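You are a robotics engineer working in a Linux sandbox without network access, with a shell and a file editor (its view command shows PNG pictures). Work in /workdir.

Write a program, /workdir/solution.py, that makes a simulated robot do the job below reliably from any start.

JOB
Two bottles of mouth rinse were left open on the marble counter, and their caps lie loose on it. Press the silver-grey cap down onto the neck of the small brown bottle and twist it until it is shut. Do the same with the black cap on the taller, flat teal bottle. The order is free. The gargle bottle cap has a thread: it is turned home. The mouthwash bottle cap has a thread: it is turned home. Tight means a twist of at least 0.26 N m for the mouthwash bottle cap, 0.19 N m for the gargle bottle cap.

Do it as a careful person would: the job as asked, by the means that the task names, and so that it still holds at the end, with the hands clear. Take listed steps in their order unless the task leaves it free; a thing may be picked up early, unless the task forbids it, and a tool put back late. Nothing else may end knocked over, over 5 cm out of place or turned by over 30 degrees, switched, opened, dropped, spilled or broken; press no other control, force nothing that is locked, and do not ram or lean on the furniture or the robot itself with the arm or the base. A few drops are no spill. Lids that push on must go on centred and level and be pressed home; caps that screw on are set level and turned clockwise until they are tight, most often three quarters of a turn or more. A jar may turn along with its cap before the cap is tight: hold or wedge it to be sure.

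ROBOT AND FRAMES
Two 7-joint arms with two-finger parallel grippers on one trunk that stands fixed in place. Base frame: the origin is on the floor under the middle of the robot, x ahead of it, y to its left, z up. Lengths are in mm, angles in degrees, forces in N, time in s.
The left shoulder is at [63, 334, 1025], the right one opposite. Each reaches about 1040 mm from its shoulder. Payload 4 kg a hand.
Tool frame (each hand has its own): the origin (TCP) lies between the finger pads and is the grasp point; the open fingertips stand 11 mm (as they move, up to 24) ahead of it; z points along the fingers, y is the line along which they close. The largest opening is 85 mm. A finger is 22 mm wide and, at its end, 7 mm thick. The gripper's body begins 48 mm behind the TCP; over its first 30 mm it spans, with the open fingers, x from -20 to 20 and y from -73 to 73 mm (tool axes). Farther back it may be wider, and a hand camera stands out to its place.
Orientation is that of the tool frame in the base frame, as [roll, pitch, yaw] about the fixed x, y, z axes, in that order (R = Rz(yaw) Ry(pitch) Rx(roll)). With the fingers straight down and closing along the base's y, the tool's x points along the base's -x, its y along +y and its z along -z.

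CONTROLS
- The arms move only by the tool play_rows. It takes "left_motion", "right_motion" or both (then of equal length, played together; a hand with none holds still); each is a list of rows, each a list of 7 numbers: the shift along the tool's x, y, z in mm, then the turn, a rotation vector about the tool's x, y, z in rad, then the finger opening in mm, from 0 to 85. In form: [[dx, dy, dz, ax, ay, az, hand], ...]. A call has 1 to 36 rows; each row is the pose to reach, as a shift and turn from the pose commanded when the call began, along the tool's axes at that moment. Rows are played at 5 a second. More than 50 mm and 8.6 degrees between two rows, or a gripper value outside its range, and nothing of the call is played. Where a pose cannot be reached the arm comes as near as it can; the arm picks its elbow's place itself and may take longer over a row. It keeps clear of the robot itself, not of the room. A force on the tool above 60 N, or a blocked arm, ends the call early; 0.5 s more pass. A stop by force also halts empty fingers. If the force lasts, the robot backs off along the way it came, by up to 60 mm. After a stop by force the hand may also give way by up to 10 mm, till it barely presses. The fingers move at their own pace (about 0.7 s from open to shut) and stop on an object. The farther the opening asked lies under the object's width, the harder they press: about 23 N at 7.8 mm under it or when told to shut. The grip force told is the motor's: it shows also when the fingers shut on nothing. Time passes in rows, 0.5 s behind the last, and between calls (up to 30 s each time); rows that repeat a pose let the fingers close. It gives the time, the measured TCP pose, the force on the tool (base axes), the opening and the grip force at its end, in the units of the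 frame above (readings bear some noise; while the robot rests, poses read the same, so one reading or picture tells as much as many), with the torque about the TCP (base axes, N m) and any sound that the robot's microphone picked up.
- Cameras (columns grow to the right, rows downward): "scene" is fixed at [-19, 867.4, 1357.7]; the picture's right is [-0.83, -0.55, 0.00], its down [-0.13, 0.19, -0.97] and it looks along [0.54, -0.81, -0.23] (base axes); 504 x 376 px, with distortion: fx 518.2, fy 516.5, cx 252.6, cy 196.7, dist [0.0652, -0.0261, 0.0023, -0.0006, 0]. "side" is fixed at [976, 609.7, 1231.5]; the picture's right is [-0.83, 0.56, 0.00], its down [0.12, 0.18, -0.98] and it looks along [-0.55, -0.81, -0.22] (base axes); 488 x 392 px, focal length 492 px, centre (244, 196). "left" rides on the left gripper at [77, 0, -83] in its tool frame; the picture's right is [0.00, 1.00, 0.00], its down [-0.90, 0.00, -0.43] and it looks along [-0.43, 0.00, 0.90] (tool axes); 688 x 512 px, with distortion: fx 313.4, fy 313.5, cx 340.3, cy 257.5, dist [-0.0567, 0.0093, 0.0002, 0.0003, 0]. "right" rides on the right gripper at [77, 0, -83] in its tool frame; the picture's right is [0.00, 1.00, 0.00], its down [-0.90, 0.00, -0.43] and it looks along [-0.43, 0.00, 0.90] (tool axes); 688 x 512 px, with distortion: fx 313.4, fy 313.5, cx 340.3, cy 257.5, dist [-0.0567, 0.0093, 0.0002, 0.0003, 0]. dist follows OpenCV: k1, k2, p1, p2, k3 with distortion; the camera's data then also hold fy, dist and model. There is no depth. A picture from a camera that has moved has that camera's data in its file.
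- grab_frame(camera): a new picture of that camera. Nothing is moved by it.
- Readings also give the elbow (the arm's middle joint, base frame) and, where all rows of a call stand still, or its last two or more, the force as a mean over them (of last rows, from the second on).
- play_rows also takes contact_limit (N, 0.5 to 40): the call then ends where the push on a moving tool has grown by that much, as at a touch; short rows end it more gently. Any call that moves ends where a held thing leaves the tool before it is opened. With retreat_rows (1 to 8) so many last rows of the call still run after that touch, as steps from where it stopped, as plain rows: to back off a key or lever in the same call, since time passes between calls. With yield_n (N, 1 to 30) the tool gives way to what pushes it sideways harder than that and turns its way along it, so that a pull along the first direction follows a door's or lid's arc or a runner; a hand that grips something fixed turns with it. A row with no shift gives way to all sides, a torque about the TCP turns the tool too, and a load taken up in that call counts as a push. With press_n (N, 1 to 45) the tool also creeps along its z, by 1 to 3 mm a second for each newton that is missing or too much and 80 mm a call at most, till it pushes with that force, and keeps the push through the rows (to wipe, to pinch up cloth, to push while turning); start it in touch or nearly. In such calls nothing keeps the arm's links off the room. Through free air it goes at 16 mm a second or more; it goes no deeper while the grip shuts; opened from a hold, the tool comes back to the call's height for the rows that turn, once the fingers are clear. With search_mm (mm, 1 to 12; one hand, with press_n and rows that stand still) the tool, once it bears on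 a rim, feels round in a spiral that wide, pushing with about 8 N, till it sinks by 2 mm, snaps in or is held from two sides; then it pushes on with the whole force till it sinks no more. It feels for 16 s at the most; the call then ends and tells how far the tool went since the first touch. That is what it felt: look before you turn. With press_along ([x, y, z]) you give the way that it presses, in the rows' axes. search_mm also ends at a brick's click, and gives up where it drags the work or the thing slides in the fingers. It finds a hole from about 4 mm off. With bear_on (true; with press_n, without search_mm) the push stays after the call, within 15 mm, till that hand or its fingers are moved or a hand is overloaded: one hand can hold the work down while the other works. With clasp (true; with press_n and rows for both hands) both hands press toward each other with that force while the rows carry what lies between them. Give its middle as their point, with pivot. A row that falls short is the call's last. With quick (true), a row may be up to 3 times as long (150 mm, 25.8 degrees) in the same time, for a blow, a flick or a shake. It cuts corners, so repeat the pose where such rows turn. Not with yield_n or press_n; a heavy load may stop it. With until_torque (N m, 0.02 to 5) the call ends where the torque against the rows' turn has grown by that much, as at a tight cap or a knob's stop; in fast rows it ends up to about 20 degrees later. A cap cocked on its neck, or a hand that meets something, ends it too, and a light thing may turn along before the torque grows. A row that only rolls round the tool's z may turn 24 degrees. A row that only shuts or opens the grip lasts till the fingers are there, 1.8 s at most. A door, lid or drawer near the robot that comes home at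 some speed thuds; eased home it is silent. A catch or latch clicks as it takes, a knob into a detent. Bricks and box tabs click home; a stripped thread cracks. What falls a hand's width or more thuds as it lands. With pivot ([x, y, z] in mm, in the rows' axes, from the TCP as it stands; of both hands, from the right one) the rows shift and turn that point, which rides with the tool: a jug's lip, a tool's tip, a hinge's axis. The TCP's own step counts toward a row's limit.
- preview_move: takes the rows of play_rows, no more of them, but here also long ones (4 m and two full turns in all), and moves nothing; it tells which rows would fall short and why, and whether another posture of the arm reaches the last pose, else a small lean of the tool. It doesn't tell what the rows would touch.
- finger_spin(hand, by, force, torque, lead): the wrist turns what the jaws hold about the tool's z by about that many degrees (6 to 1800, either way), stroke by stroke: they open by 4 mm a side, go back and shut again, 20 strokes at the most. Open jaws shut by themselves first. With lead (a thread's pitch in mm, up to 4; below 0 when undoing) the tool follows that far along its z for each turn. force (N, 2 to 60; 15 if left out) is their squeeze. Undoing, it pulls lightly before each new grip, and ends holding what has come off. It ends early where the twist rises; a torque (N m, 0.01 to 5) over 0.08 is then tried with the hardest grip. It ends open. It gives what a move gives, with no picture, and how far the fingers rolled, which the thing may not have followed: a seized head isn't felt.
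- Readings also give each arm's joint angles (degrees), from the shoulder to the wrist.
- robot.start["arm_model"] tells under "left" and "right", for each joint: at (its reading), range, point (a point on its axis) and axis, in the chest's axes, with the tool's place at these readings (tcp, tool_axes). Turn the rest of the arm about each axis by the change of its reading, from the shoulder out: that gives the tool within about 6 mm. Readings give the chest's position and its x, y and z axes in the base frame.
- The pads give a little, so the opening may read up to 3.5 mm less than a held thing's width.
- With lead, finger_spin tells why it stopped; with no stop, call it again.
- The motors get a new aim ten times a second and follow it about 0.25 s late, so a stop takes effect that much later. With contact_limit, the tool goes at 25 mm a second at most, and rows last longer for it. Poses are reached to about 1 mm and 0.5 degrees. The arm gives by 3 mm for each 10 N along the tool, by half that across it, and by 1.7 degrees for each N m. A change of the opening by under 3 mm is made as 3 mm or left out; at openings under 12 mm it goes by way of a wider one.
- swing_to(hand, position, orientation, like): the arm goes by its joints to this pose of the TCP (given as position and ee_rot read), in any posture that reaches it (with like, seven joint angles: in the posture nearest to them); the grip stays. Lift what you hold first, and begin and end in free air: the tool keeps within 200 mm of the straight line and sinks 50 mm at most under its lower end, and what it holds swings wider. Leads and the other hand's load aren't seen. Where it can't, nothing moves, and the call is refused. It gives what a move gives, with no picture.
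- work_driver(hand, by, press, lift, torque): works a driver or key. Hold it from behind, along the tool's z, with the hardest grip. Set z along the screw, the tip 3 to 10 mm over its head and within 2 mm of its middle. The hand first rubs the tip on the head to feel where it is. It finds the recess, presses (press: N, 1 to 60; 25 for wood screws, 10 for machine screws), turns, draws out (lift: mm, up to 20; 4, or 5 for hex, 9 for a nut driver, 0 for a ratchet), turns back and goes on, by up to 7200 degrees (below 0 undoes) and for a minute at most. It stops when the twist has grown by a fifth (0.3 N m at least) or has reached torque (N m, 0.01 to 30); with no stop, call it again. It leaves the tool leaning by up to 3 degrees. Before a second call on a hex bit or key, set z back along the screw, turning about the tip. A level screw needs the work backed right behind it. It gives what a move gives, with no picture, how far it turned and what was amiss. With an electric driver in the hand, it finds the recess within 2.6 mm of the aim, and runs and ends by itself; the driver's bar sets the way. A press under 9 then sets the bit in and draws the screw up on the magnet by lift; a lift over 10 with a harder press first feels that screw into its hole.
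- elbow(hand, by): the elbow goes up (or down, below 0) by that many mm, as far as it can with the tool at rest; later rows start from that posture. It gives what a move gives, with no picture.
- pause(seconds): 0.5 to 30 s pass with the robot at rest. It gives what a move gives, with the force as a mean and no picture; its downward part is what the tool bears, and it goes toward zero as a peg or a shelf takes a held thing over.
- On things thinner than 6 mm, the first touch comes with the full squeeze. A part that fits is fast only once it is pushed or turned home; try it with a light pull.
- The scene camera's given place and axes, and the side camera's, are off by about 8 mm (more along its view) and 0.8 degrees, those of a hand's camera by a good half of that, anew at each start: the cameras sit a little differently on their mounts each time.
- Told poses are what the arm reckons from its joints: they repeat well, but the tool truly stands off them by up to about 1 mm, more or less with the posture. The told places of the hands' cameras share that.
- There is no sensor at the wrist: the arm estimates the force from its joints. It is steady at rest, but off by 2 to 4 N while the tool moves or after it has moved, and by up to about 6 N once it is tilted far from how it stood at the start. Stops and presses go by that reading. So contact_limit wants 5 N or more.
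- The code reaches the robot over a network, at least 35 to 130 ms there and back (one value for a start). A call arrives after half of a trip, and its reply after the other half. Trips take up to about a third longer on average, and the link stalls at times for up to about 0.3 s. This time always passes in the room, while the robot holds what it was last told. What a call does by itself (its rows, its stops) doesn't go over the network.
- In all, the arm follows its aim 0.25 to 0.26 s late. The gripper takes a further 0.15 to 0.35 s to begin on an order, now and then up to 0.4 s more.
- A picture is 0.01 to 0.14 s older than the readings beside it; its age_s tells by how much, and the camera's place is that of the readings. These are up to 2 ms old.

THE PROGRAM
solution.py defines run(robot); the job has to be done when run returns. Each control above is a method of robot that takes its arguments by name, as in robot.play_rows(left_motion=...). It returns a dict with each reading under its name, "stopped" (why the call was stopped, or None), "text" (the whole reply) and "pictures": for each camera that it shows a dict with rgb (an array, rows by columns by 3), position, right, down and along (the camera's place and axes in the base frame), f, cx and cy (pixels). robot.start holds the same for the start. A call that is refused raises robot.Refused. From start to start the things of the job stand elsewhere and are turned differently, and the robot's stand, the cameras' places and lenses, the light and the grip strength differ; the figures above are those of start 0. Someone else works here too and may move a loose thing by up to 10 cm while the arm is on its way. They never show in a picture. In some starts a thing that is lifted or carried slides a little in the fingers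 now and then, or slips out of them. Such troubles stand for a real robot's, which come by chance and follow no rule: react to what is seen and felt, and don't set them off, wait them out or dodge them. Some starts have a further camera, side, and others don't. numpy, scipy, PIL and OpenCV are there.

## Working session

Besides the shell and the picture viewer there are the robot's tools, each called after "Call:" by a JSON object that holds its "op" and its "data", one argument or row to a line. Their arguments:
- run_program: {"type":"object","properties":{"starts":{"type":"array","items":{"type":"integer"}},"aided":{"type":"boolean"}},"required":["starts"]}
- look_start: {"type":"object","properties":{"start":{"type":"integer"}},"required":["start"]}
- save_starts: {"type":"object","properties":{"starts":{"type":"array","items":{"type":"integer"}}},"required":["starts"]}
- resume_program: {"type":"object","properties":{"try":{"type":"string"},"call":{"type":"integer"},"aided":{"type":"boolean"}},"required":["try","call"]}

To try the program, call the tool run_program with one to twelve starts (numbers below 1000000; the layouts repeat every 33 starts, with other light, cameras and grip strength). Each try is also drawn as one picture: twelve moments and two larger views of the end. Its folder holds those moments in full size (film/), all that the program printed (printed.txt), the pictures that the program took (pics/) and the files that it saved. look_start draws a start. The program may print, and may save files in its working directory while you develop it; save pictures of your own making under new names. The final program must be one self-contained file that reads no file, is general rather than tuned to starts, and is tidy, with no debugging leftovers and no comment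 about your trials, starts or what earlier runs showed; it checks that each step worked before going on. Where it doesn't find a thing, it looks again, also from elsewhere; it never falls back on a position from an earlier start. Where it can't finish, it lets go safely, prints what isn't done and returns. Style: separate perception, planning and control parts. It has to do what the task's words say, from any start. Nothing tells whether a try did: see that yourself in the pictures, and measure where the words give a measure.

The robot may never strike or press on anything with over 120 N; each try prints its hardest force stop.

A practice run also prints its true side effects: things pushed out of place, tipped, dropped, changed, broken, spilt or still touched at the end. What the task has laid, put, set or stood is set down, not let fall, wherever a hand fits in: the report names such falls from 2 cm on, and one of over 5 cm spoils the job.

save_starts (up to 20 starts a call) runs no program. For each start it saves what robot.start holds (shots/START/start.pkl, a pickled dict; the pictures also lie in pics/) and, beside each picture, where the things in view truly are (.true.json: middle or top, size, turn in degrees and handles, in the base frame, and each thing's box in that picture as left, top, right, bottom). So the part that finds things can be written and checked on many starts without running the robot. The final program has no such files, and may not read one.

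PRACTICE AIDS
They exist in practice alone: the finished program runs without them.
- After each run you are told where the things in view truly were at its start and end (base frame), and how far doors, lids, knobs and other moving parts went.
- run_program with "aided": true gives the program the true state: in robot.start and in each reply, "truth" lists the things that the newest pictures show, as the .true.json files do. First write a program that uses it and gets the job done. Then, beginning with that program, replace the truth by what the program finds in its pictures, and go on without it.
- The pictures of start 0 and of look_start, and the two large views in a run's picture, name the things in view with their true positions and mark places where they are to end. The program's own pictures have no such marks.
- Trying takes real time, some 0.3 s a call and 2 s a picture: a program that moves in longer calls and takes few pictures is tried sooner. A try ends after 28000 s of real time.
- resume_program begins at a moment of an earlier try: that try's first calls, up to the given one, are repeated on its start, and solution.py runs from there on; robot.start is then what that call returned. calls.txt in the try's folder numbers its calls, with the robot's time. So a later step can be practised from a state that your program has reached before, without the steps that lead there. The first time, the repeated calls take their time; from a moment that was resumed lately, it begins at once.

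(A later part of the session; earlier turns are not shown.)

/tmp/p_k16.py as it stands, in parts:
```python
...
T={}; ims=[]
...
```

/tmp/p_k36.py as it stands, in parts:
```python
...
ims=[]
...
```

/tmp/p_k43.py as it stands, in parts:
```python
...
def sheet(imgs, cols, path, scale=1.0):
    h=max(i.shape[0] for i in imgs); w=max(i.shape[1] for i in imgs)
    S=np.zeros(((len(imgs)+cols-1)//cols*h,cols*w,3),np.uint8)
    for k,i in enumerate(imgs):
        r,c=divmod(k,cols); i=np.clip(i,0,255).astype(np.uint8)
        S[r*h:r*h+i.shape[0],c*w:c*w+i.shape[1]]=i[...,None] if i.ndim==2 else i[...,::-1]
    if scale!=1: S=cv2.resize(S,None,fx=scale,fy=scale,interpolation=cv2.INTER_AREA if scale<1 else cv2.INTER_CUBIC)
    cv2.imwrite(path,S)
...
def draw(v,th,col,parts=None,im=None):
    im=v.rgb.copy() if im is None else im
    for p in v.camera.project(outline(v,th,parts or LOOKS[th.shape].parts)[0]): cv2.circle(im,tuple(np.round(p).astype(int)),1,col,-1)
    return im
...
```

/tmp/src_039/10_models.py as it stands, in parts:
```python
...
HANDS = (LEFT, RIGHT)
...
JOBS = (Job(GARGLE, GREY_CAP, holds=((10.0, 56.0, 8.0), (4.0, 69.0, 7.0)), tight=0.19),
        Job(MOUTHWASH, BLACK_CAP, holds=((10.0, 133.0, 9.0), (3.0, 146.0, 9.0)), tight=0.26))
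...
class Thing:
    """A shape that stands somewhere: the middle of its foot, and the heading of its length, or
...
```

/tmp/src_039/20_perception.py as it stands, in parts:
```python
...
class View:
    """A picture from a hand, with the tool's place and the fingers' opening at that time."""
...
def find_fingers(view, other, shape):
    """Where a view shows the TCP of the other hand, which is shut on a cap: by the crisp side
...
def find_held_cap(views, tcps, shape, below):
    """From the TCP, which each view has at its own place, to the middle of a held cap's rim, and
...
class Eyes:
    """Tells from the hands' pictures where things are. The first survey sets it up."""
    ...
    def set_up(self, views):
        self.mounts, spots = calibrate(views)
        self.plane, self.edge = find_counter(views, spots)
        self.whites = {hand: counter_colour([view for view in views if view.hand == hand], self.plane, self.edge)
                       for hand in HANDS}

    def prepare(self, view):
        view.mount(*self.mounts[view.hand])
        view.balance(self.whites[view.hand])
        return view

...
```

View /workdir/view/f456.png

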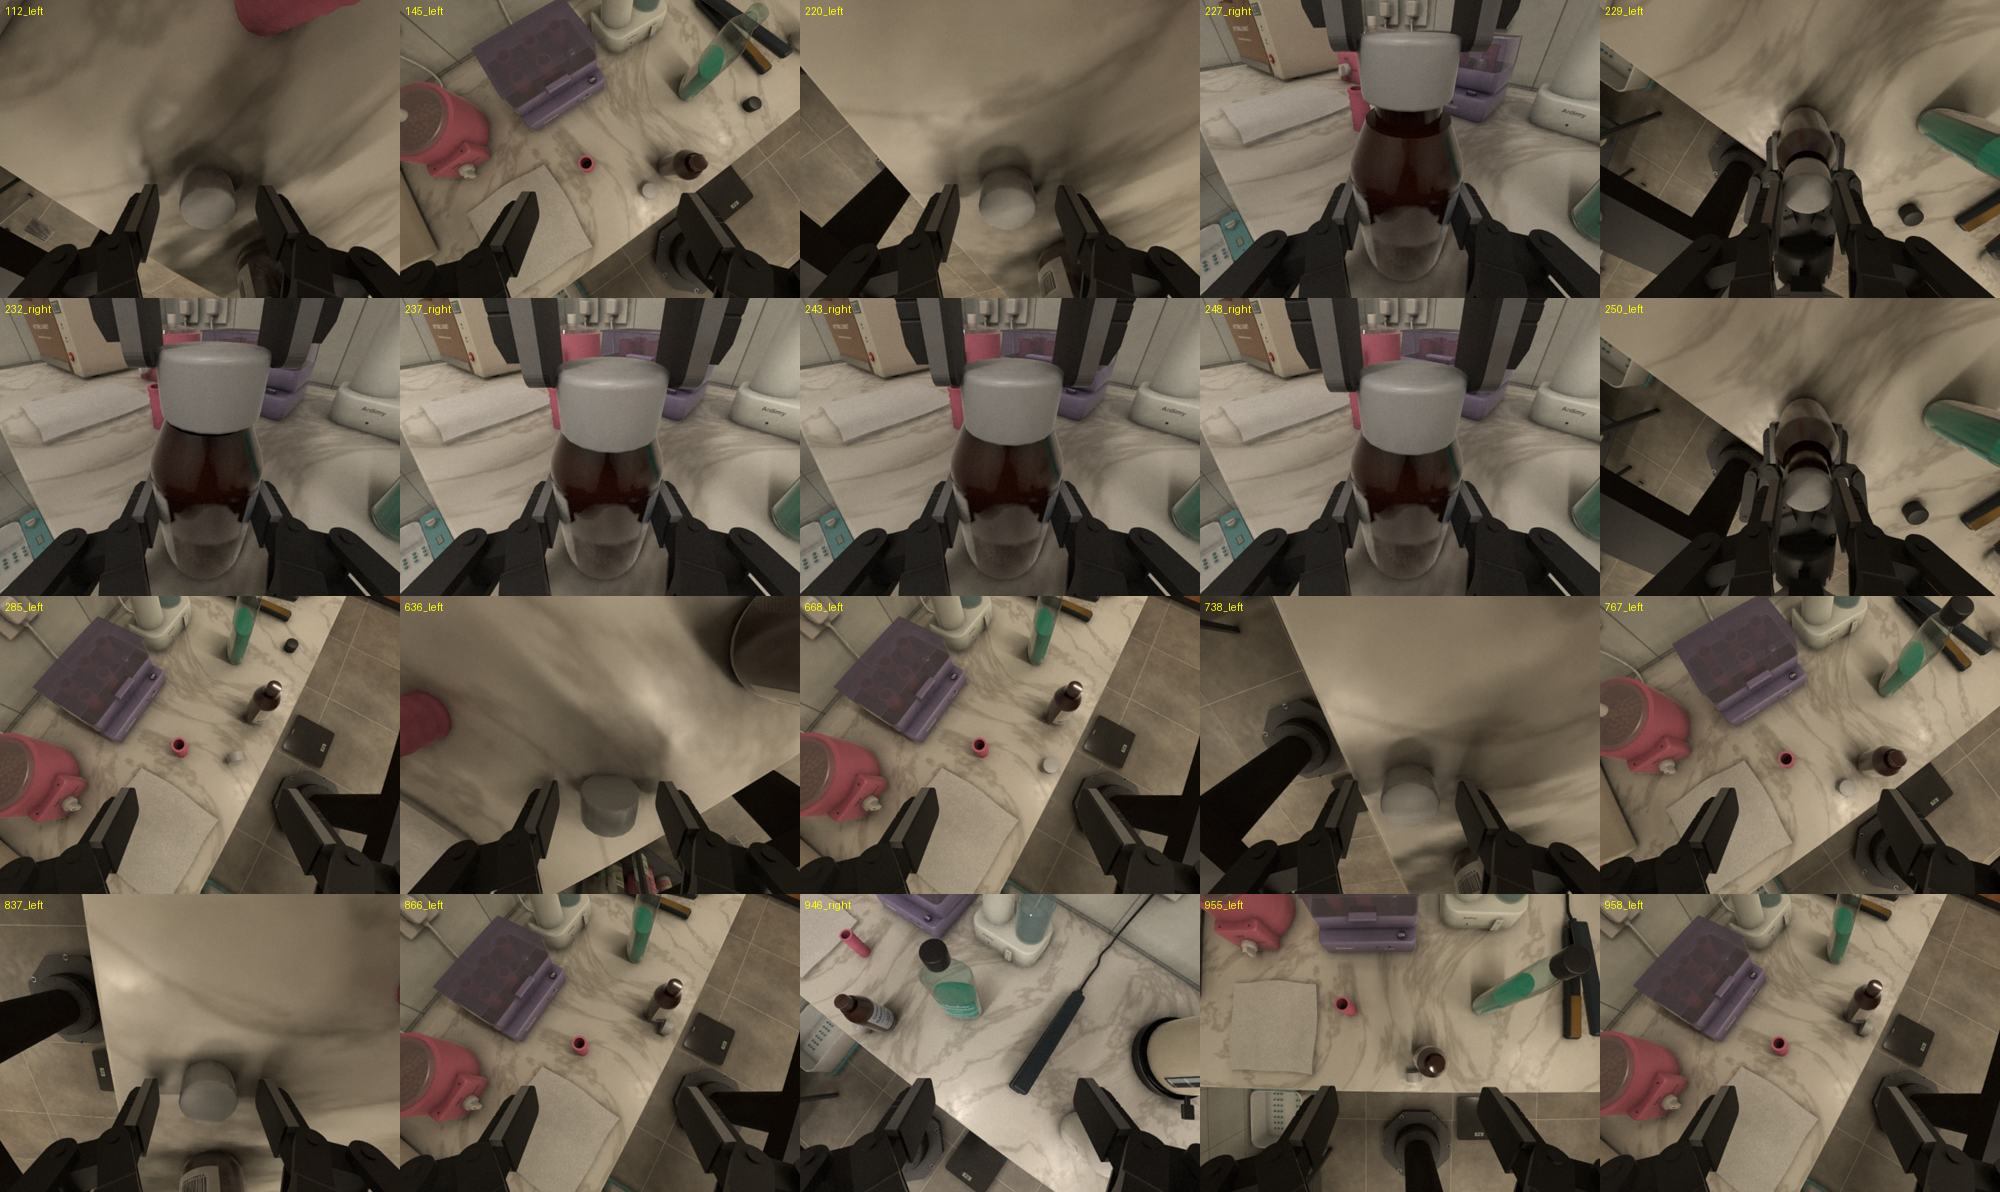

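```bash
cd /workdir && grep -n "def held_cap" -A48 src/20_perception.py; grep -n "^class View" -A50 src/20_perception.py; grep -n "def fit" -A45 src/20_perception.py | head -120; cat runs/039_start456/pics/227_right.json; ls tools
```

```text
604:    def held_cap(holder_view, capper_view, shape, below):
605-        """The middle of a held cap's rim as the holder sees it, and the way to there from the TCP."""
606-        tcp = find_fingers(holder_view, capper_view, shape)
607-        offset, score = find_held_cap([holder_view, capper_view], [tcp, capper_view.tool_position], shape, below)
608-        if score < 0.25:
609-            raise Trouble(f"the {shape.name} doesn't show in the fingers")
610-        return tcp + offset, offset
60:class View:
61-    """A picture from a hand, with the tool's place and the fingers' opening at that time."""
62-
63-    def __init__(self, hand, picture, position, axes, opening):
64-        self.hand, self.picture, self.opening = hand, picture, opening
65-        self.tool_position, self.tool_axes = position, axes
66-        self.rgb = np.ascontiguousarray(picture["rgb"])
67-        told = Rotation.from_matrix(np.column_stack([picture[key] for key in ("right", "down", "along")]))
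68-        self.told_mount = axes.T @ (np.asarray(picture["position"]) - position), axes.T @ told.as_matrix()
69-        self.mount(*self.told_mount)
70-
71-    def mount(self, position, axes):
72-        """Places the camera by its mount, given in the tool frame."""
73-        self.camera = Camera(self.picture, self.tool_position + self.tool_axes @ position, self.tool_axes @ axes)
74-        self.open_sight = np.ones(self.rgb.shape[:2], np.float32)
75-        for low, high in hand_boxes(round(min(self.opening, WIDE_OPEN)))[:7]:
76-            corners = grid_of(*np.linspace(low, high, 5).T) @ self.tool_axes.T + self.tool_position
77-            self.cover(self.open_sight, corners, 3)
78-
79-    def cover(self, mask, points, border):
80-        """Clears a mask where a convex thing shows, with a border in pixels."""
81-        points = points.reshape(-1, 3)
82-        points = points[(points - self.camera.position) @ self.camera.axes[:, 2] > 5]
83-        if len(points):
84-            hull = cv2.convexHull(np.round(self.camera.project(points)).astype(np.int32))
85-            cv2.fillConvexPoly(mask, hull, 0)
86-            cv2.polylines(mask, [hull], True, 0, 2 * border + 1)
87-
88-    def sees(self, points):
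89-        return lookup(self.open_sight, self.camera.project(points)) > 0.99
90-
91-    def balance(self, white):
92-        """Sets up brightness and tint, relative to the counter's colour."""
93-        logs = np.log((blur(self.rgb.astype(np.float32), 0.8) + 8) / np.float32(white + 8))
94-        self.bright = np.exp(logs.mean(axis=2))
95-        self.red, self.blue = logs[..., 0] - logs[..., 1], logs[..., 2] - logs[..., 1]
96-        self._shape, self._tint, self._slopes = None, None, {}
97-
98-    def tint(self, shape):
99-        """How much each pixel has of a shape's colour. What is derived is kept for one shape at a time."""
100-        if shape != self._shape:
101-            self._shape, self._tint, self._slopes = shape, LOOKS[shape].tint(self).astype(np.float32), {}
102-        return self._tint
103-
104-    def steps(self, points, normals, shape, sigma):
105-        """The steps of three shades and of a shape's tint across an edge, at its points."""
106-        tint, stride = self.tint(shape), round(sigma / FINEST_BLUR)
107-        if sigma not in self._slopes:
108-            shades = [self.bright, 2 * self.bright * self.red, 2 * self.bright * self.blue, tint]
109-            smooth = blur(np.dstack(shades), sigma)
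110-            self._slopes[sigma] = [
355:def fit(views, thing, step, count, rise=0.0, turn=0.0):
356-    """Moves a thing to where its outline lies on the pictures' edges, from coarse to fine: by about
357-    `count` steps across the counter, `rise` up or down and `turn` in yaw. Also returns the score."""
358-    height = thing.foot[2]
359-    turns = np.arange(-turn, turn + 1, 10.0) if turn and thing.has_heading else np.zeros(1)
360-    lifting = False
361-    while step > 0.15:
362-        ticks = np.arange(-count, count + 1) * step
363-        lifts = ticks[(np.abs(thing.foot[2] + ticks - height) <= rise) & lifting | (ticks == 0)]
364-        shifts = grid_of(ticks, ticks, lifts).reshape(-1, 3)
365-        tries = [replace(thing, yaw=thing.yaw + angle) for angle in turns]
366-        scores = np.array([sum(edge_scores(view, turned, shifts, step) for view in views) for turned in tries])
367-        best_try, best_shift = np.unravel_index(scores.argmax(), scores.shape)
368-        thing = replace(tries[best_try], foot=thing.foot + shifts[best_shift])
369-        step, count, lifting = step / 2, 4 if rise else 3, True
370-        turns = np.linspace(-4, 4, 5) * step if len(turns) > 1 else turns
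371-    return thing, scores.max() / len(views)
372-
373-
374-def colour_support(views, thing, part=None):
375-    """How much more of the thing's colour there is just inside a part's outline than outside.
376-    By default, the part is its patch."""
377-    gains = []
378-    for view in views:
379-        points, normals = outline(view, thing, [part or LOOKS[thing.shape].patch])
380-        pixels = view.camera.project(points)
381-        gap = 4.0 * view.camera.focal[0] / np.linalg.norm(points - view.camera.position, axis=1, keepdims=True)
382-        inside, outside = (lookup(view.tint(thing.shape), pixels + side * gap * normals) for side in (-1, 1))
383-        gains.append(inside - outside)
384-    gains = np.concatenate(gains)
385-    return gains.sum() / (len(gains) + 10)
386-
387-
388-def best_support(view, thing):
389-    """From above, a bottle's glass may mirror the room, so its neck or cap counts as well."""
390-    parts = [(thing, None)]
391-    if thing.shape not in CAPS:
392-        parts.append((thing.seated_cap, None) if thing.capped else (thing, LOOKS[thing.shape].parts[1]))
393-    return max(colour_support([view], *part) for part in parts)
394-
395-
396-def share_in_sight(view, thing):
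397-    return view.sees(solid(thing, LOOKS[thing.shape].patch)).mean()
398-
399-
400-def colour_peaks(views, shape, top, edge):
{"position": [588.4, 11.2, 997.1], "right": [0.6462, -0.7631, 0.0003], "down": [-0.4471, -0.3789, -0.8103], "along": [0.6185, 0.5235, -0.586], "f": 313.4, "cx": 340.3, "cy": 257.5, "fy": 313.5, "dist": [-0.0567, 0.0093, 0.0002, 0.0003, 0], "model": "radial", "age_s": 0.026}ba.py
ba2.py
ba3.py
c1.py
dev.py
e2.py
e3.py
e4.py
e5.py
ed.py
f1.py
geo.py
h1.py
k1.py
k10.py
k11.py
k12.py
k13.py
k14.py
k15.py
k16.py
k17.py
k18.py
k19.py
k2.py
k20.py
k21.py
k22.py
k23.py
k24.py
k25.py
k26.py
k27.py
k28.py
k29.py
k3.py
k30.py
k31.py
k32.py
k33.py
k34.py
k35.py
k36.py
k37.py
k38.py
k39.py
k4.py
k40.py
k41.py
k42.py
k43.py
k44.py
k5.py
k6.py
k7.py
k8.py
k9.py
layouts.json
lib.py
maps.pkl
mk.sh
off.py
p.sh
sheet.py
slide.py
slide2.py
sum.sh
t.sh
t1.py
t2.py
t3.py
truth_eyes.py
tw.py
tw_series.py
v1.py
v2.py
v3.py
v4.py
x.sh
x1.py
x2.py
x3.py
x4.py
x5.py
x6.py
x7.py
xd.sh
```

```bash
cd /workdir && grep -n "^def find_fingers" -A75 src/20_perception.py; sed -n 1,58p src/20_perception.py; cat tools/p.sh tools/lib.py; grep -l "find_held_cap\|held_cap" tools/*.py
```

```text
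422:def find_fingers(view, other, shape):
423-    """Where a view shows the TCP of the other hand, which is shut on a cap: by the crisp side
424-    faces of its pads, which are lighter than the rubber. This leaves the errors of both arms' told
425-    poses out, as far as the pads are in sight: the less of them shows, the more the told pose counts."""
426-    axes = other.tool_axes
427-    facing = np.sign((view.camera.position - other.tool_position) @ axes[:, 0])
428-
429-    def edges(outward):
430-        lines = grid_of([11.0 * facing], [-1.0, 1.0], np.arange(4.0, 21.0)).reshape(-1, 3)
431-        points = (lines * (1, other.opening / 2 + outward, 1)) @ axes.T + other.tool_position
432-        normals = unit(view.camera.project(points + lines[:, 1:2] * axes[:, 1]) - view.camera.project(points))
433-        return points[view.sees(points)], normals[view.sees(points)]
434-
435-    (inner, inner_normals), (outer, outer_normals) = map(edges, PAD_FACE)
436-    best = np.zeros(2)
437-    for spans, sigma in (((3.5, 9.0), 1.6), ((0.7, 0.7), 0.8)):
438-        offsets = best + grid_of(np.linspace(-1, 1, 25), np.linspace(-1, 1, 61)).reshape(-1, 2) * spans
439-        shifts = (offsets @ axes[:, :2].T)[:, None]
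440-        rises = view.steps(inner + shifts, inner_normals, shape, sigma)[..., 0]
441-        scores = (rises / (np.abs(rises) + 0.1)).sum(axis=1) / (len(inner) + 20)
442-        scores += view.sharpness(outer + shifts, outer_normals, shape, sigma)
443-        best = offsets[(scores - offsets ** 2 @ (0.015, 0.002)).argmax()]
444-    return other.tool_position + axes[:, :2] @ best
445-
446-
447-def find_held_cap(views, tcps, shape, below):
448-    """From the TCP, which each view has at its own place, to the middle of a held cap's rim, and
449-    how well the cap shows. The jaws keep it midway; `below` is where it is expected."""
450-    x_axis, offset = views[-1].tool_axes[:, 0], -below * UP
451-    for span, sigma in ((10.0, 1.6), (1.2, 0.8)):
452-        ticks = np.linspace(-span, span, 31)
453-        shifts = grid_of(ticks, ticks).reshape(-1, 2) @ np.array([x_axis, UP])
454-        scores = 0.0
455-        for view, tcp in zip(views, tcps):
456-            points, normals = contour(view.camera, solid(Thing(shape, tcp + offset), CAP_SIDE))
457-            arcs = np.abs(normals[:, 1]) > 0.6
458-            arcs &= (normals[:, 1] > 0) | (view is views[-1])
459-            scores = scores + view.sharpness(points[arcs] + shifts[:, None], normals[arcs], shape, sigma)
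460-        offset = offset + shifts[scores.argmax()]
461-    return offset, scores.max() / len(views)
462-
463-
464-# ---- the clutter ----
465-
466-MAP_STEP = 2.0
467-UNKNOWN_HEIGHT = 260.0
468-WORK_DEPTH, WORK_FLANK = 350.0, 180.0      # the work area: from the edge, and beside the things
469-
470-
471-def survey_plane(views, things, plane):
472-    """For each view: where it has the plane in sight, where the things of the job hide it, and
473-    where it shows the marble's colour."""
474-    masks = []
475-    for view in views:
476-        pixels, free = view.camera.project(plane), np.ones_like(view.open_sight)
477-        for thing in things:
478-            view.cover(free, thing.points(), 4)
479-        bright, red, blue, free = (lookup(image, pixels) for image in (view.bright, view.red, view.blue, free))
480-        shown, plain = view.sees(plane), (bright > 0.5) & (np.hypot(red, blue) < 0.08)
481-        masks.append((shown, shown & (free < 0.99), shown & (free >= 0.99) & plain))
482-    return np.swapaxes(masks, 0, 1)
483-
484-
485-def map_clutter(views, things, top, edge, flanks):
486-    """Where most views show another colour than the marble's, something stands, as high as the
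487-    lowest point through which a camera sees the counter. White things don't show that way, so
488-    all that lies outside the work area counts as taken."""
489-    plane = grid_of(edge + np.arange(1.0, 500.0, MAP_STEP), np.arange(-659.0, 660.0, MAP_STEP), [top])[:, :, 0]
490-    shown, hidden, plain = survey_plane(views, things, plane)
491-    coloured = (shown & ~hidden & ~plain).sum(axis=0) > 2.5 * plain.sum(axis=0) + 0.4 * hidden.sum(axis=0)
492-    coloured &= plane[..., 0] > edge + 12
493-    for thing in things:
494-        coloured &= thing.distance(plane) > 10.0
495-    coloured = ndimage.binary_dilation(ndimage.binary_erosion(coloured, iterations=4), iterations=5)
496-    spacing = int(Clutter.CELL / MAP_STEP)
497-    feet, taken = plane[1::spacing, 1::spacing], coloured[1::spacing, 1::spacing]

# ======================================================================================
# Perception: the hand cameras' true mounts, the counter, the things and the clutter
# ======================================================================================

FINEST_BLUR = 0.8      # in pixels


def blur(image, sigma):
    return cv2.GaussianBlur(image, (0, 0), sigma)


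def lookup(image, pixels):
    """The image's values at pixels, which may have any leading shape."""
    flat = np.ascontiguousarray(pixels, dtype=np.float32).reshape(-1, 2)
    padded = np.vstack([flat, np.zeros((1024 - len(flat) % 1024, 2), np.float32)]).reshape(-1, 1024, 2)
    values = cv2.remap(image, padded, None, cv2.INTER_LINEAR, borderMode=cv2.BORDER_CONSTANT)
    return values.reshape(-1, *image.shape[2:])[:len(flat)].reshape(*pixels.shape[:-1], *image.shape[2:])


def ramp(values, zero, one):
    return np.clip((values - zero) / (one - zero), 0, 1)


def grid_of(*ticks):
    return np.stack(np.meshgrid(*ticks, indexing="ij"), axis=-1)


class Camera:
    """A lens at a place; the columns of `axes` are the picture's right, down and along."""

    def __init__(self, picture, position, axes):
        self.position, self.axes = position, axes
        self.focal = np.array([picture["f"], picture.get("fy", picture["f"])], dtype=float)
        self.centre = np.array([picture["cx"], picture["cy"]], dtype=float)
        self.distortion = np.array(picture.get("dist", np.zeros(5)), dtype=float)

    def flatten(self, points):
        """Points on the plane one unit ahead of the lens, kept within a wide cone."""
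        local = (points - self.position) @ self.axes
        return np.clip(local[..., :2] / np.maximum(local[..., 2:], 1e-3), -2.5, 2.5)

    def project(self, points):
        flat = self.flatten(points)
        x, y = flat[..., 0], flat[..., 1]
        k1, k2, p1, p2, k3 = self.distortion
        r2 = np.minimum(x * x + y * y, 2.6)
        radial = 1 + r2 * (k1 + r2 * (k2 + r2 * k3))
        bent = np.stack([x * radial + 2 * p1 * x * y + p2 * (r2 + 2 * x * x),
                         y * radial + 2 * p2 * x * y + p1 * (r2 + 2 * y * y)], axis=-1)
        return bent * self.focal + self.centre

    def bearings(self, pixels):
        """Unit rays through pixels, in the camera's axes."""
        flat = ((pixels - self.centre) / self.focal).reshape(-1, 1, 2)
        flat = cv2.undistortPoints(flat, np.eye(3), self.distortion).reshape(-1, 2)
        return unit(np.column_stack([flat, np.ones(len(flat))]))

#!/bin/bash
cd /workdir; t=$1; shift; cat src/10*.py src/20*.py src/30*.py tools/off.py tools/$t.py > /tmp/p_$t.py; OMP_NUM_THREADS=1 OPENBLAS_NUM_THREADS=1 python3 /tmp/p_$t.py "$@"
import numpy as np, pickle, cv2
from scipy.spatial.transform import Rotation as Rot
np.set_printoptions(precision=2,suppress=True,linewidth=160)
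def rpy(v): return Rot.from_euler('xyz',v,degrees=True).as_matrix()
def aim(heading,pitch):
    h,p=np.radians([heading,pitch])
    z=np.array([np.cos(h)*np.cos(p),np.sin(h)*np.cos(p),-np.sin(p)])
    x=np.array([np.cos(h)*np.sin(p),np.sin(h)*np.sin(p),np.cos(p)])
    return np.c_[x,np.cross(z,x),z]
def eul(R): return Rot.from_matrix(R).as_euler('xyz',degrees=True).tolist()
class Bot:
    def __init__(s,robot):
        s.r=robot; s.st=dict(robot.start); s.w={h:(85 if s.st[h+'_gripper_force']<3 else 0) for h in('left','right')}; s.shots=[]; s.truth={}
        s.up(robot.start)
    def up(s,r):
        s.st.update({k:v for k,v in r.items()})
        for t in r.get('truth') or []: s.truth[t['name']]=t
        return r
    def pose(s,h): return np.array(s.st[h+'_position']),rpy(s.st[h+'_ee_rot'])
    def show(s,tag,h,r=None):
        st=s.st
        print(f"[{st['time']:.1f}] {tag} {h} p={st[h+'_position']} rot={st[h+'_ee_rot']} F={st[h+'_force']} M={st[h+'_moment']} w={st[h+'_gripper_width']} g={st[h+'_gripper_force']} j={st[h+'_joint angles']} stop={st['stopped']}")
        if r is not None:
            ex=[l for l in r['text'].split('\n') if not l.startswith(('left_','right_','chest','time')) and 'joints allow' not in l]
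            if ex: print('     ',ex)
    def swing(s,h,p,R,like=None):
        kw={} if like is None else {'like':list(like)}
        r=s.up(s.r.swing_to(hand=h,position=[float(v) for v in p],orientation=eul(R),**kw)); s.show('swing',h,r); return r
    def rows(s,h,rows,tag='rows',**kw):
        r=s.up(s.r.play_rows(**{h+'_motion':[[float(v) for v in x] for x in rows]},**kw)); s.show(tag,h,r); return r
    def move(s,h,p=None,R=None,step=30,deg=8,tag='move',**kw):
        p0,R0=s.pose(h)
        d=R0.T@((p0 if p is None else np.array(p,float))-p0); a=Rot.from_matrix(R0.T@(R0 if R is None else R)).as_rotvec()
        n=int(min(36,max(1,np.ceil(np.linalg.norm(d)/step),np.ceil(np.degrees(np.linalg.norm(a))/deg))))
        return s.rows(h,[[*(d*k/n),*(a*k/n),s.w[h]] for k in range(1,n+1)],tag,**kw)
    def grip(s,h,w):
        s.w[h]=w; return s.rows(h,[[0,0,0,0,0,0,w]],'grip')
    def pic(s,h,tag=''):
        r=s.r.grab_frame(camera=h); s.up(r); p=r['pictures'][h]
        e=dict(cam=h,tag=tag,pic=p,truth=r.get('truth'),state={k:v for k,v in s.st.items() if k not in('pictures','truth','text')})
        s.shots.append(e); pickle.dump(s.shots,open('shots.pkl','wb')); return p
tools/dev.py
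tools/k30.py
tools/k9.py
```

```bash
cd /workdir && sed -n '/^class Eyes/,$p' src/20_perception.py; cat tools/dev.py
```

```text
class Eyes:
    """Tells from the hands' pictures where things are. The first survey sets it up."""

    def __init__(self):
        self.mounts = self.whites = self.plane = self.edge = self.flanks = None

    def set_up(self, views):
        self.mounts, spots = calibrate(views)
        self.plane, self.edge = find_counter(views, spots)
        self.whites = {hand: counter_colour([view for view in views if view.hand == hand], self.plane, self.edge)
                       for hand in HANDS}

    def prepare(self, view):
        view.mount(*self.mounts[view.hand])
        view.balance(self.whites[view.hand])
        return view

    def search(self, views, shape):
        """The thing of this shape that is on the counter, or None."""
        state, count = ("lying", 3) if shape in CAPS else ("capped", 7)
        fits = [fit(views, Thing(shape, foot, **{state: is_so}), 4.0, count, turn=90.0)
                for foot in colour_peaks(views, shape, self.plane, self.edge) for is_so in (False, True)]
        found = []
        for thing, score in fits:
            support, share = colour_support(views, thing), SHADED if thing.lying else 1.0
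            if score > share * CLEAR_OUTLINE and support > share * LOOKS[shape].telling:
                found.append((support + 0.7 * score - 0.1 * thing.lying, thing))
        return best_of(found)

    def survey(self, views, before):
        """The world as both hands' pictures show it. `before` is the last one, if there is one:
        it has the better measure of the counter's height, and the turns that don't show."""
        if self.whites is None:
            self.set_up(views)
        views, things = [self.prepare(view) for view in views], []
        for job in JOBS:
            bottle = self.search(views, job.bottle)
            if bottle:
                capped = bool(colour_support(views, bottle.seated_cap) > 0.3)
                bottle, _ = fit(views, replace(bottle, capped=capped), 1.4, 3, turn=10.0)
            things += filter(None, (bottle, None if bottle and bottle.capped else self.search(views, job.cap)))
        if not things:
            raise Trouble("neither bottles nor caps show")
        sides = [thing.foot[1] for thing in things]
        flanks = self.flanks or (min(sides) - WORK_FLANK, max(sides) + WORK_FLANK)
        if len(things) == 2 * len(JOBS):
            self.flanks = flanks
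        world = World(self.plane, self.edge, map_clutter(views, things, self.plane, self.edge, flanks))
        for thing in things:
            known = before.things.get(thing.shape, thing) if before else thing
            yaw = known.yaw + thing.has_heading * wrap(thing.yaw - known.yaw, 180)
            world = world.with_thing(replace(thing, yaw=yaw))
        return replace(world.levelled(before.top), failed=before.failed) if before else world

    @staticmethod
    def track(view, thing, close):
        """The thing near where it is expected, or None. From close by, a bottle's height shows, too.
        One picture tells little of the distance, so the expected place wins in case of doubt."""
        rise = 4.0 if close and thing.shape not in CAPS else 0.0
        found = []
        for step, count in ((4.0, 5), (1.6, 12), (1.3, 3)):
            seen, score = fit([view], thing, step, count, rise, turn=10.0)
            support, moved = best_support(view, seen), np.linalg.norm(seen.foot - thing.foot)
            clear = score > CLEAR_OUTLINE * (SHADED if thing.lying else 1.0)
            if clear and support >= 0.1 * share_in_sight(view, thing) and moved < TRACKING_REACH:
                found.append((score + 0.1 * support - 0.004 * moved, seen))
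        return best_of(found)

    def has_gone(self, view, thing):
        """Whether a view has a thing's place in sight, and doesn't show it there."""
        return share_in_sight(view, thing) > 0.8 and self.track(view, thing, close=False) is None

    @staticmethod
    def slide(view, bottle):
        """How much lower a carried bottle hangs than it is expected to."""
        ticks = np.linspace(-2.0, 2.0, 3)
        shifts = grid_of(ticks, ticks, np.arange(-20.0, 3.0)).reshape(-1, 3)
        return -shifts[edge_scores(view, bottle, shifts, 1.0).argmax(), 2]

    @staticmethod
    def held_cap(holder_view, capper_view, shape, below):
        """The middle of a held cap's rim as the holder sees it, and the way to there from the TCP."""
        tcp = find_fingers(holder_view, capper_view, shape)
        offset, score = find_held_cap([holder_view, capper_view], [tcp, capper_view.tool_position], shape, below)
        if score < 0.25:
            raise Trouble(f"the {shape.name} doesn't show in the fingers")
        return tcp + offset, offset

# ---------------- development wrapper (never part of the final program) ----------------
import pickle, traceback
np.set_printoptions(precision=1, suppress=True, linewidth=200)
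class _Spy:
    def __init__(s, robot):
        s._r = robot; s.start = robot.start; s.Refused = robot.Refused; s.truth = {}; s.n = 0; s.st = dict(robot.start)
        s.log = open('log.txt', 'w'); s.shots = open('shots.pkls', 'wb'); s._note(robot.start)
    def _note(s, r):
        for t in r.get('truth') or []: s.truth[t['name']] = t
    def __getattr__(s, name):
        def f(**kw):
            import inspect
            s.n += 1
            if s.n > 1500: raise SystemExit('too many calls')
            where = '/'.join(fr.function for fr in inspect.stack(0)[1:12][::-1] if fr.function not in ('call', 'play', 'steer', 'work', 'run', 'step', 'picture', 'look', '<module>', 'move', 'f', 'advance', 'main', 'follow') and fr.function[0] != '_')
            try: r = getattr(s._r, name)(**kw)
            except Exception as e:
                print(s.n, where, name, 'EXC', e, file=s.log, flush=True); raise
            s._note(r); s.st.update(r)
            if name == 'grab_frame':
                h = kw['camera']; p = dict(r['pictures'][h]); p['png'] = cv2.imencode('.png', p.pop('rgb'))[1]
                pickle.dump(dict(n=s.n, cam=h, tag=where, pic=p, truth=r.get('truth'), state={k: v for k, v in s.st.items() if k not in ('pictures', 'truth', 'text', 'arm_model')}), s.shots); s.shots.flush()
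                tt = [f"{t['name'][:1]}{'C' if 'cap' in t['name'] else ''}{t['centre']}y{t.get('yaw')}t{t.get('tilt')}".replace('.0', '').replace(' ', '') for t in r.get('truth') or [] if t['name'].startswith(('gargle b', 'mouthwash'))]
                print(s.n, where, 'PIC', h, *tt, file=s.log, flush=True)
            elif name != 'pause':
                h = kw.get('hand') or ('left' if 'left_motion' in kw else 'right'); st = s.st
                ex = [l for l in r['text'].split('\n') if not l.startswith(('left_', 'right_', 'chest', 'time')) and 'joints allow' not in l]
                o = {k: v for k, v in kw.items() if k in ('press_n', 'contact_limit', 'until_torque')}
                print(s.n, f"{st['time']:.0f}s", where, h[0], o or '', 'p', np.array(st[h + '_position']), 'F', np.array(st[h + '_force']), 'Mz', st[h + '_moment'][2], st[OTHER[h] + '_moment'][2], 'oy', round(float(bearing(Rotation.from_euler('xyz', st[OTHER[h] + '_ee_rot'], degrees=True).as_matrix()[:, 1])), 1), 'w', st[h + '_gripper_width'], 'j', np.round(st[h + '_joint angles']).astype(int), ex or '', file=s.log, flush=True)
            return r
        return f
_run = run
def run(robot):
    global SPY
    SPY = _Spy(robot)
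    import builtins
    _p = builtins.print
    def pr(*a, **k):
        _p(*a, **k)
        if 'file' not in k: _p('>>>', *a, file=SPY.log, flush=True)
    globals()['print'] = pr
    def wrapf(name):
        g = getattr(Eyes, name)
        def w(*a, **k):
            r = g(*a, **k)
            if name == 'track':
                th = a[1]; t = SPY.truth.get(th.shape.name)
                d = lambda x: (x.foot - [*t['centre'][:2], t['foot_top_z'][0]]) if t else ''
                print('    track', th.shape.name, 'None' if r is None else f"moved {r.foot - th.foot} {r.yaw - th.yaw:.1f} err {d(r)} e {edge_scores(a[0], r, np.zeros((1, 3)), 0.2)[0]:.2f} c {colour_support([a[0]], r):.2f}", file=SPY.log)
            elif name == 'survey':
                print('    world', round(r.top, 1), r.edge, *[f"{t.shape.name[:1]}{'C' if t.shape in CAPS else '+' * bool(t.capped)}{'L' * t.lying}{t.foot[:2]}{t.yaw:.0f}" for t in r.things.values()], file=SPY.log)
            else: print('   ', name, r, file=SPY.log)
            return r
        setattr(Eyes, name, w if name == 'survey' else staticmethod(w))
    for n in ('track', 'held_cap', 'survey'): wrapf(n)
    _run(SPY)
```

Call:
{"op": "save_starts", "data": {
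  "starts": [456]
}}

```text
shots/456: start.pkl, pics/000_scene.true.json, pics/000_right.true.json, pics/000_left.true.json, pics/000_side.true.json
```

```bash
cd /workdir && cat tools/off.py tools/k30.py; sed -n 195,250p runs/039_start456/calls.txt | tr '\n' ';'
```

```text
# offline helpers, appended after the sources
import pickle,sys,time,glob,os
np.set_printoptions(precision=2,suppress=True,linewidth=200)
def shots(run):
    out=[]; f=open(f'/workdir/runs/{run}/shots.pkls','rb')
    while True:
        try: out.append(pickle.load(f))
        except Exception: return out
def mkview(e):
    p=dict(e['pic']); h=e['cam']; st=e['state']
    if 'png' in p: p['rgb']=cv2.imdecode(p.pop('png'),1)
    v=View(h,p,np.array(st[h+'_position']),Rotation.from_euler('xyz',st[h+'_ee_rot'],degrees=True).as_matrix(),st[h+'_gripper_width']); v.e=e
    return v
def TR(es):
    T={}
    for e in (es if isinstance(es,list) else [es]):
        for t in e['truth'] or []: T[t['name']]=t
    return T
def tthing(T,shape):
    t=T[shape.name]; return Thing(shape,np.array([*t['centre'][:2],t['foot_top_z'][0]]),t['yaw'])
def surveys(S):
    out=[];cur=[]
    for e in S:
        if e['tag'].endswith('survey') or e['tag']=='s': cur.append(e)
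        if len(cur)==6: out.append(cur); cur=[]
    return out
def load_run(run):
    return pickle.load(open(f'/workdir/runs/{run}/shots.pkl','rb')) if run.startswith('010') else shots(run)
RUNS=['010_start2','010_start5','010_start16','010_start18','011_start1']+[f'012_start{s}' for s in (0,3,4,6,7,8,9)]
def sheet(imgs, cols, path, scale=1.0):
    h=max(i.shape[0] for i in imgs); w=max(i.shape[1] for i in imgs)
    S=np.zeros(((len(imgs)+cols-1)//cols*h,cols*w,3),np.uint8)
    for k,i in enumerate(imgs):
        r,c=divmod(k,cols); i=np.clip(i,0,255).astype(np.uint8)
        S[r*h:r*h+i.shape[0],c*w:c*w+i.shape[1]]=i[...,None] if i.ndim==2 else i[...,::-1]
    if scale!=1: S=cv2.resize(S,None,fx=scale,fy=scale,interpolation=cv2.INTER_AREA if scale<1 else cv2.INTER_CUBIC)
    cv2.imwrite(path,S)
FULL=['011_start1']+[f'012_start{s}' for s in (3,4,6,7,8,9)]
def aims(S):
    """(index, shape, stage) of the aim pictures"""
    out=[]; i=0
    while i<len(S):
        if S[i]['tag'].endswith('aim'):
            j=i
            while j+1<len(S) and S[j+1]['tag']==S[i]['tag'] and S[j+1]['cam']==S[i]['cam']: j+=1
            T=TR(S[max(0,j-12):j+1]); p=np.array(S[j]['state'][S[j]['cam']+'_position'])
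            sh=min([s for s in LOOKS if s.name in T],key=lambda s:tthing(T,s).distance(p))
            if j-i==3 or 'take' not in S[i]['tag']: out+=[(k,sh,k-i if 'take' in S[i]['tag'] else 4) for k in range(i,j+1)]
            i=j
        i+=1
    return out
def ready(e,cal):
    v=mkview(e); v.mount(*cal[0][v.hand]); v.balance(cal[3][v.hand]); return v
def draw(v,th,col,parts=None,im=None):
    im=v.rgb.copy() if im is None else im
    for p in v.camera.project(outline(v,th,parts or LOOKS[th.shape].parts)[0]): cv2.circle(im,tuple(np.round(p).astype(int)),1,col,-1)
    return im
def centres(S):
    out=[]
    for i,e in enumerate(S):
        if e['tag'].endswith('centre_cap'):
            T=TR(e); p=np.array(e['state'][e['cam']+'_position'])
            job=min([j for j in JOBS if j.bottle.name in T],key=lambda j:tthing(T,j.bottle).distance(p)); out.append((i,job))
    return out
D={}
for k in 'abc': D.update(pickle.load(open(f'/tmp/centre_{k}.pkl','rb')))
rows=[]
for run,(cal,items) in D.items():
    E=Eyes(); E.mounts,E.whites,E.plane,E.edge=cal
    for e,e2,j,seen,tb,T in items:
        job=JOBS[j]; a,b=E.prepare(mkview(e)),E.prepare(mkview(e2))
        if job.cap.name not in T: continue
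        cap=np.array(T[job.cap.name]['centre'])-10*UP
        if b.opening>40: continue
        try: rim,off=E.held_cap(a,b,job.cap,26.0)
        except Trouble as t: print(run,e['n'],t); continue
        facing = np.sign((a.camera.position - b.tool_position) @ b.tool_axes[:, 0])
        zs=np.arange(4.0,24.0); pts=np.array([[11*facing,b.opening/2+3,z] for z in zs])@b.tool_axes.T+b.tool_position
        vis=a.sees(pts); z0=zs[vis].min() if vis.any() else 99
        ax=np.array([level(bearing(a.tool_axes[:,2])),level(bearing(a.tool_axes[:,2])+90),UP])
        err=ax@((rim-seen)-(cap-tb)); told=ax@((b.tool_position+off-seen)-(cap-tb))
        rows.append((j,z0,*err,*told))
        if len(sys.argv)>1 or np.hypot(*err[:2])>1.5: print(run,e['n'],j,'from z',z0,'pitch',round(np.degrees(-np.arcsin(a.tool_axes[2,2]))),'fit',err,'told',told)
R=np.array(rows)
for j in (0,1):
    r=R[R[:,0]==j]; print(j,len(r),'fit mean',r[:,2:5].mean(0),'sd',r[:,2:5].std(0),'max',np.hypot(r[:,2],r[:,3]).max(),'| told mean',r[:,5:8].mean(0),'sd',r[:,5:8].std(0),'max',np.hypot(r[:,5],r[:,6]).max())
195 309.1 s pause;196 309.2 s grab_frame;197 310.4 s play_rows;198 311.5 s pause;199 311.6 s grab_frame;200 312.7 s pause;201 312.8 s grab_frame;202 313.9 s play_rows;203 315.0 s pause;204 315.1 s grab_frame;205 316.2 s pause;206 316.3 s grab_frame;207 317.4 s play_rows;208 318.5 s pause;209 318.6 s grab_frame;210 319.7 s pause;211 319.7 s grab_frame;212 320.9 s play_rows;213 321.9 s pause;214 322.0 s grab_frame;215 323.1 s pause;216 323.2 s grab_frame;217 324.4 s play_rows;218 325.9 s pause;219 327.1 s play_rows;220 328.1 s play_rows;221 330.4 s play_rows;222 332.9 s elbow;223 334.5 s pause;224 336.1 s play_rows;225 338.1 s play_rows;226 341.3 s play_rows;227 343.4 s swing_to;228 345.3 s play_rows;229 347.8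 s elbow;230 349.4 s pause;231 350.3 s play_rows;232 351.5 s play_rows;233 352.5 s play_rows;234 353.7 s play_rows;235 356.1 s play_rows;236 358.3 s play_rows;237 360.9 s play_rows;238 366.1 s swing_to;239 366.9 s play_rows;240 369.8 s play_rows;241 370.9 s pause;242 371.0 s grab_frame;243 373.0 s play_rows;244 374.1 s pause;245 374.1 s grab_frame;246 377.5 s play_rows;247 378.6 s pause;248 378.7 s grab_frame;249 383.0 s swing_to;250 386.7 s play_rows;
```

```bash
cd /workdir && cat > tools/k45.py <<'E'
import json
from PIL import Image
st=pickle.load(open('shots/456/start.pkl','rb'))
M={}
for h in HANDS:
    p=st['pictures'][h]; R=Rotation.from_euler('xyz',st[h+'_ee_rot'],degrees=True).as_matrix()
    C=Rotation.from_matrix(np.column_stack([p[k] for k in('right','down','along')])).as_matrix()
    M[h]=(R.T@(np.array(p['position'])-st[h+'_position']),R.T@C)
def load(n,w):
    h=n.split('_')[1]; p=json.load(open(f'runs/039_start456/pics/{n}.json')); p['rgb']=np.array(Image.open(f'runs/039_start456/pics/{n}.png').convert('RGB'))
    C=Rotation.from_matrix(np.column_stack([p[k] for k in('right','down','along')])).as_matrix()
    R=C@M[h][1].T
    return View(h,p,np.array(p['position'])-R@M[h][0],R,w)
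E=Eyes(); E.set_up([load(n,85.0) for n in ['009_left','012_left','016_left','021_right','025_right','029_right']])
job=JOBS[0]; print(job.cap.name,job.cap.width,job.bottle.width)
b=E.prepare(load('207_right',job.bottle.width))
below=26.0; ims=[]
for a,c in [(227,229),(232,234),(237,239),(243,245),(248,250)]:
    A=E.prepare(load(f'{a}_right',job.bottle.width-1)); B=E.prepare(load(f'{c}_left',job.cap.width-1))
    tcp=find_fingers(A,B,job.cap)
    off,sc=find_held_cap([A,B],[tcp,B.tool_position],job.cap,below)
    print(a,'tool',B.tool_position,'fingers',tcp-B.tool_position,'off(tool)',off@B.tool_axes,'score %.2f'%sc,'rim',tcp+off)
    for bl in (22,26,30,34,38):
        o,s=find_held_cap([A,B],[tcp,B.tool_position],job.cap,bl); print('      ',bl,o@B.tool_axes,'%.2f'%s)
    below=-off[2]
    ims.append((draw(A,Thing(job.cap,tcp+off),(0,255,0))[:330,170:520],draw(B,Thing(job.cap,B.tool_position+off),(0,255,0))[150:480,170:520]))
sheet([i[0] for i in ims]+[i[1] for i in ims],5,'view/c456.png')
E
time tools/p.sh k45
```

```text
gargle bottle cap 34 54
227 tool [ 646.68   59.54 1006.15] fingers [-1.5  0.6  0. ] off(tool) [10.27  0.04 19.57] score 0.33 rim [653.    66.75 986.57]
       22 [10.27  0.04 19.57] 0.33
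       26 [10.27  0.04 19.57] 0.33
       30 [ 0.3   0.08 39.07] 0.53
       34 [ 0.33  0.08 39.09] 0.53
       38 [ 0.33  0.08 39.09] 0.53
232 tool [ 640.49   53.23 1002.76] fingers [-1.23  0.83  0.  ] off(tool) [10.99  0.03 18.34] score 0.34 rim [647.63  61.13 984.41]
       22 [ 6.86  0.03 17.92] 0.33
       26 [-3.38  0.07 36.48] 0.37
       30 [ 0.46  0.07 38.99] 0.50
       34 [ 0.46  0.07 38.99] 0.50
       38 [ 0.46  0.07 38.99] 0.50
237 tool [638.58  51.94 997.86] fingers [-1.16  0.92  0.  ] off(tool) [ 5.6   0.03 15.77] score 0.31 rim [641.67  56.46 982.09]
       22 [11.23  0.03 16.67] 0.32
       26 [-5.01  0.07 34.35] 0.35
       30 [ 0.57  0.08 38.75] 0.50
       34 [ 0.57  0.08 38.75] 0.50
       38 [ 0.57  0.08 38.75] 0.50
243 tool [642.85  55.24 996.61] fingers [-1.32  0.84  0.  ] off(tool) [10.66  0.03 16.68] score 0.31 rim [649.65  62.95 979.92]
       22 [10.58  0.03 16.67] 0.31
       26 [-4.77  0.06 34.96] 0.35
       30 [ 0.44  0.07 38.75] 0.47
       34 [ 0.44  0.07 38.75] 0.47
       38 [ 0.44  0.07 38.75] 0.47
248 tool [638.77  52.05 996.47] fingers [-1.05  1.23  0.  ] off(tool) [10.68  0.   16.35] score 0.32 rim [645.89  60.23 980.14]
       22 [10.6   0.   16.32] 0.32
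       26 [-5.57  0.01 33.84] 0.33
       30 [ 0.42  0.01 38.75] 0.48
       34 [ 0.42  0.01 38.75] 0.48
       38 [ 0.42  0.01 38.75] 0.48
real	0m6.883s
user	0m7.105s
sys	0m0.442s
```

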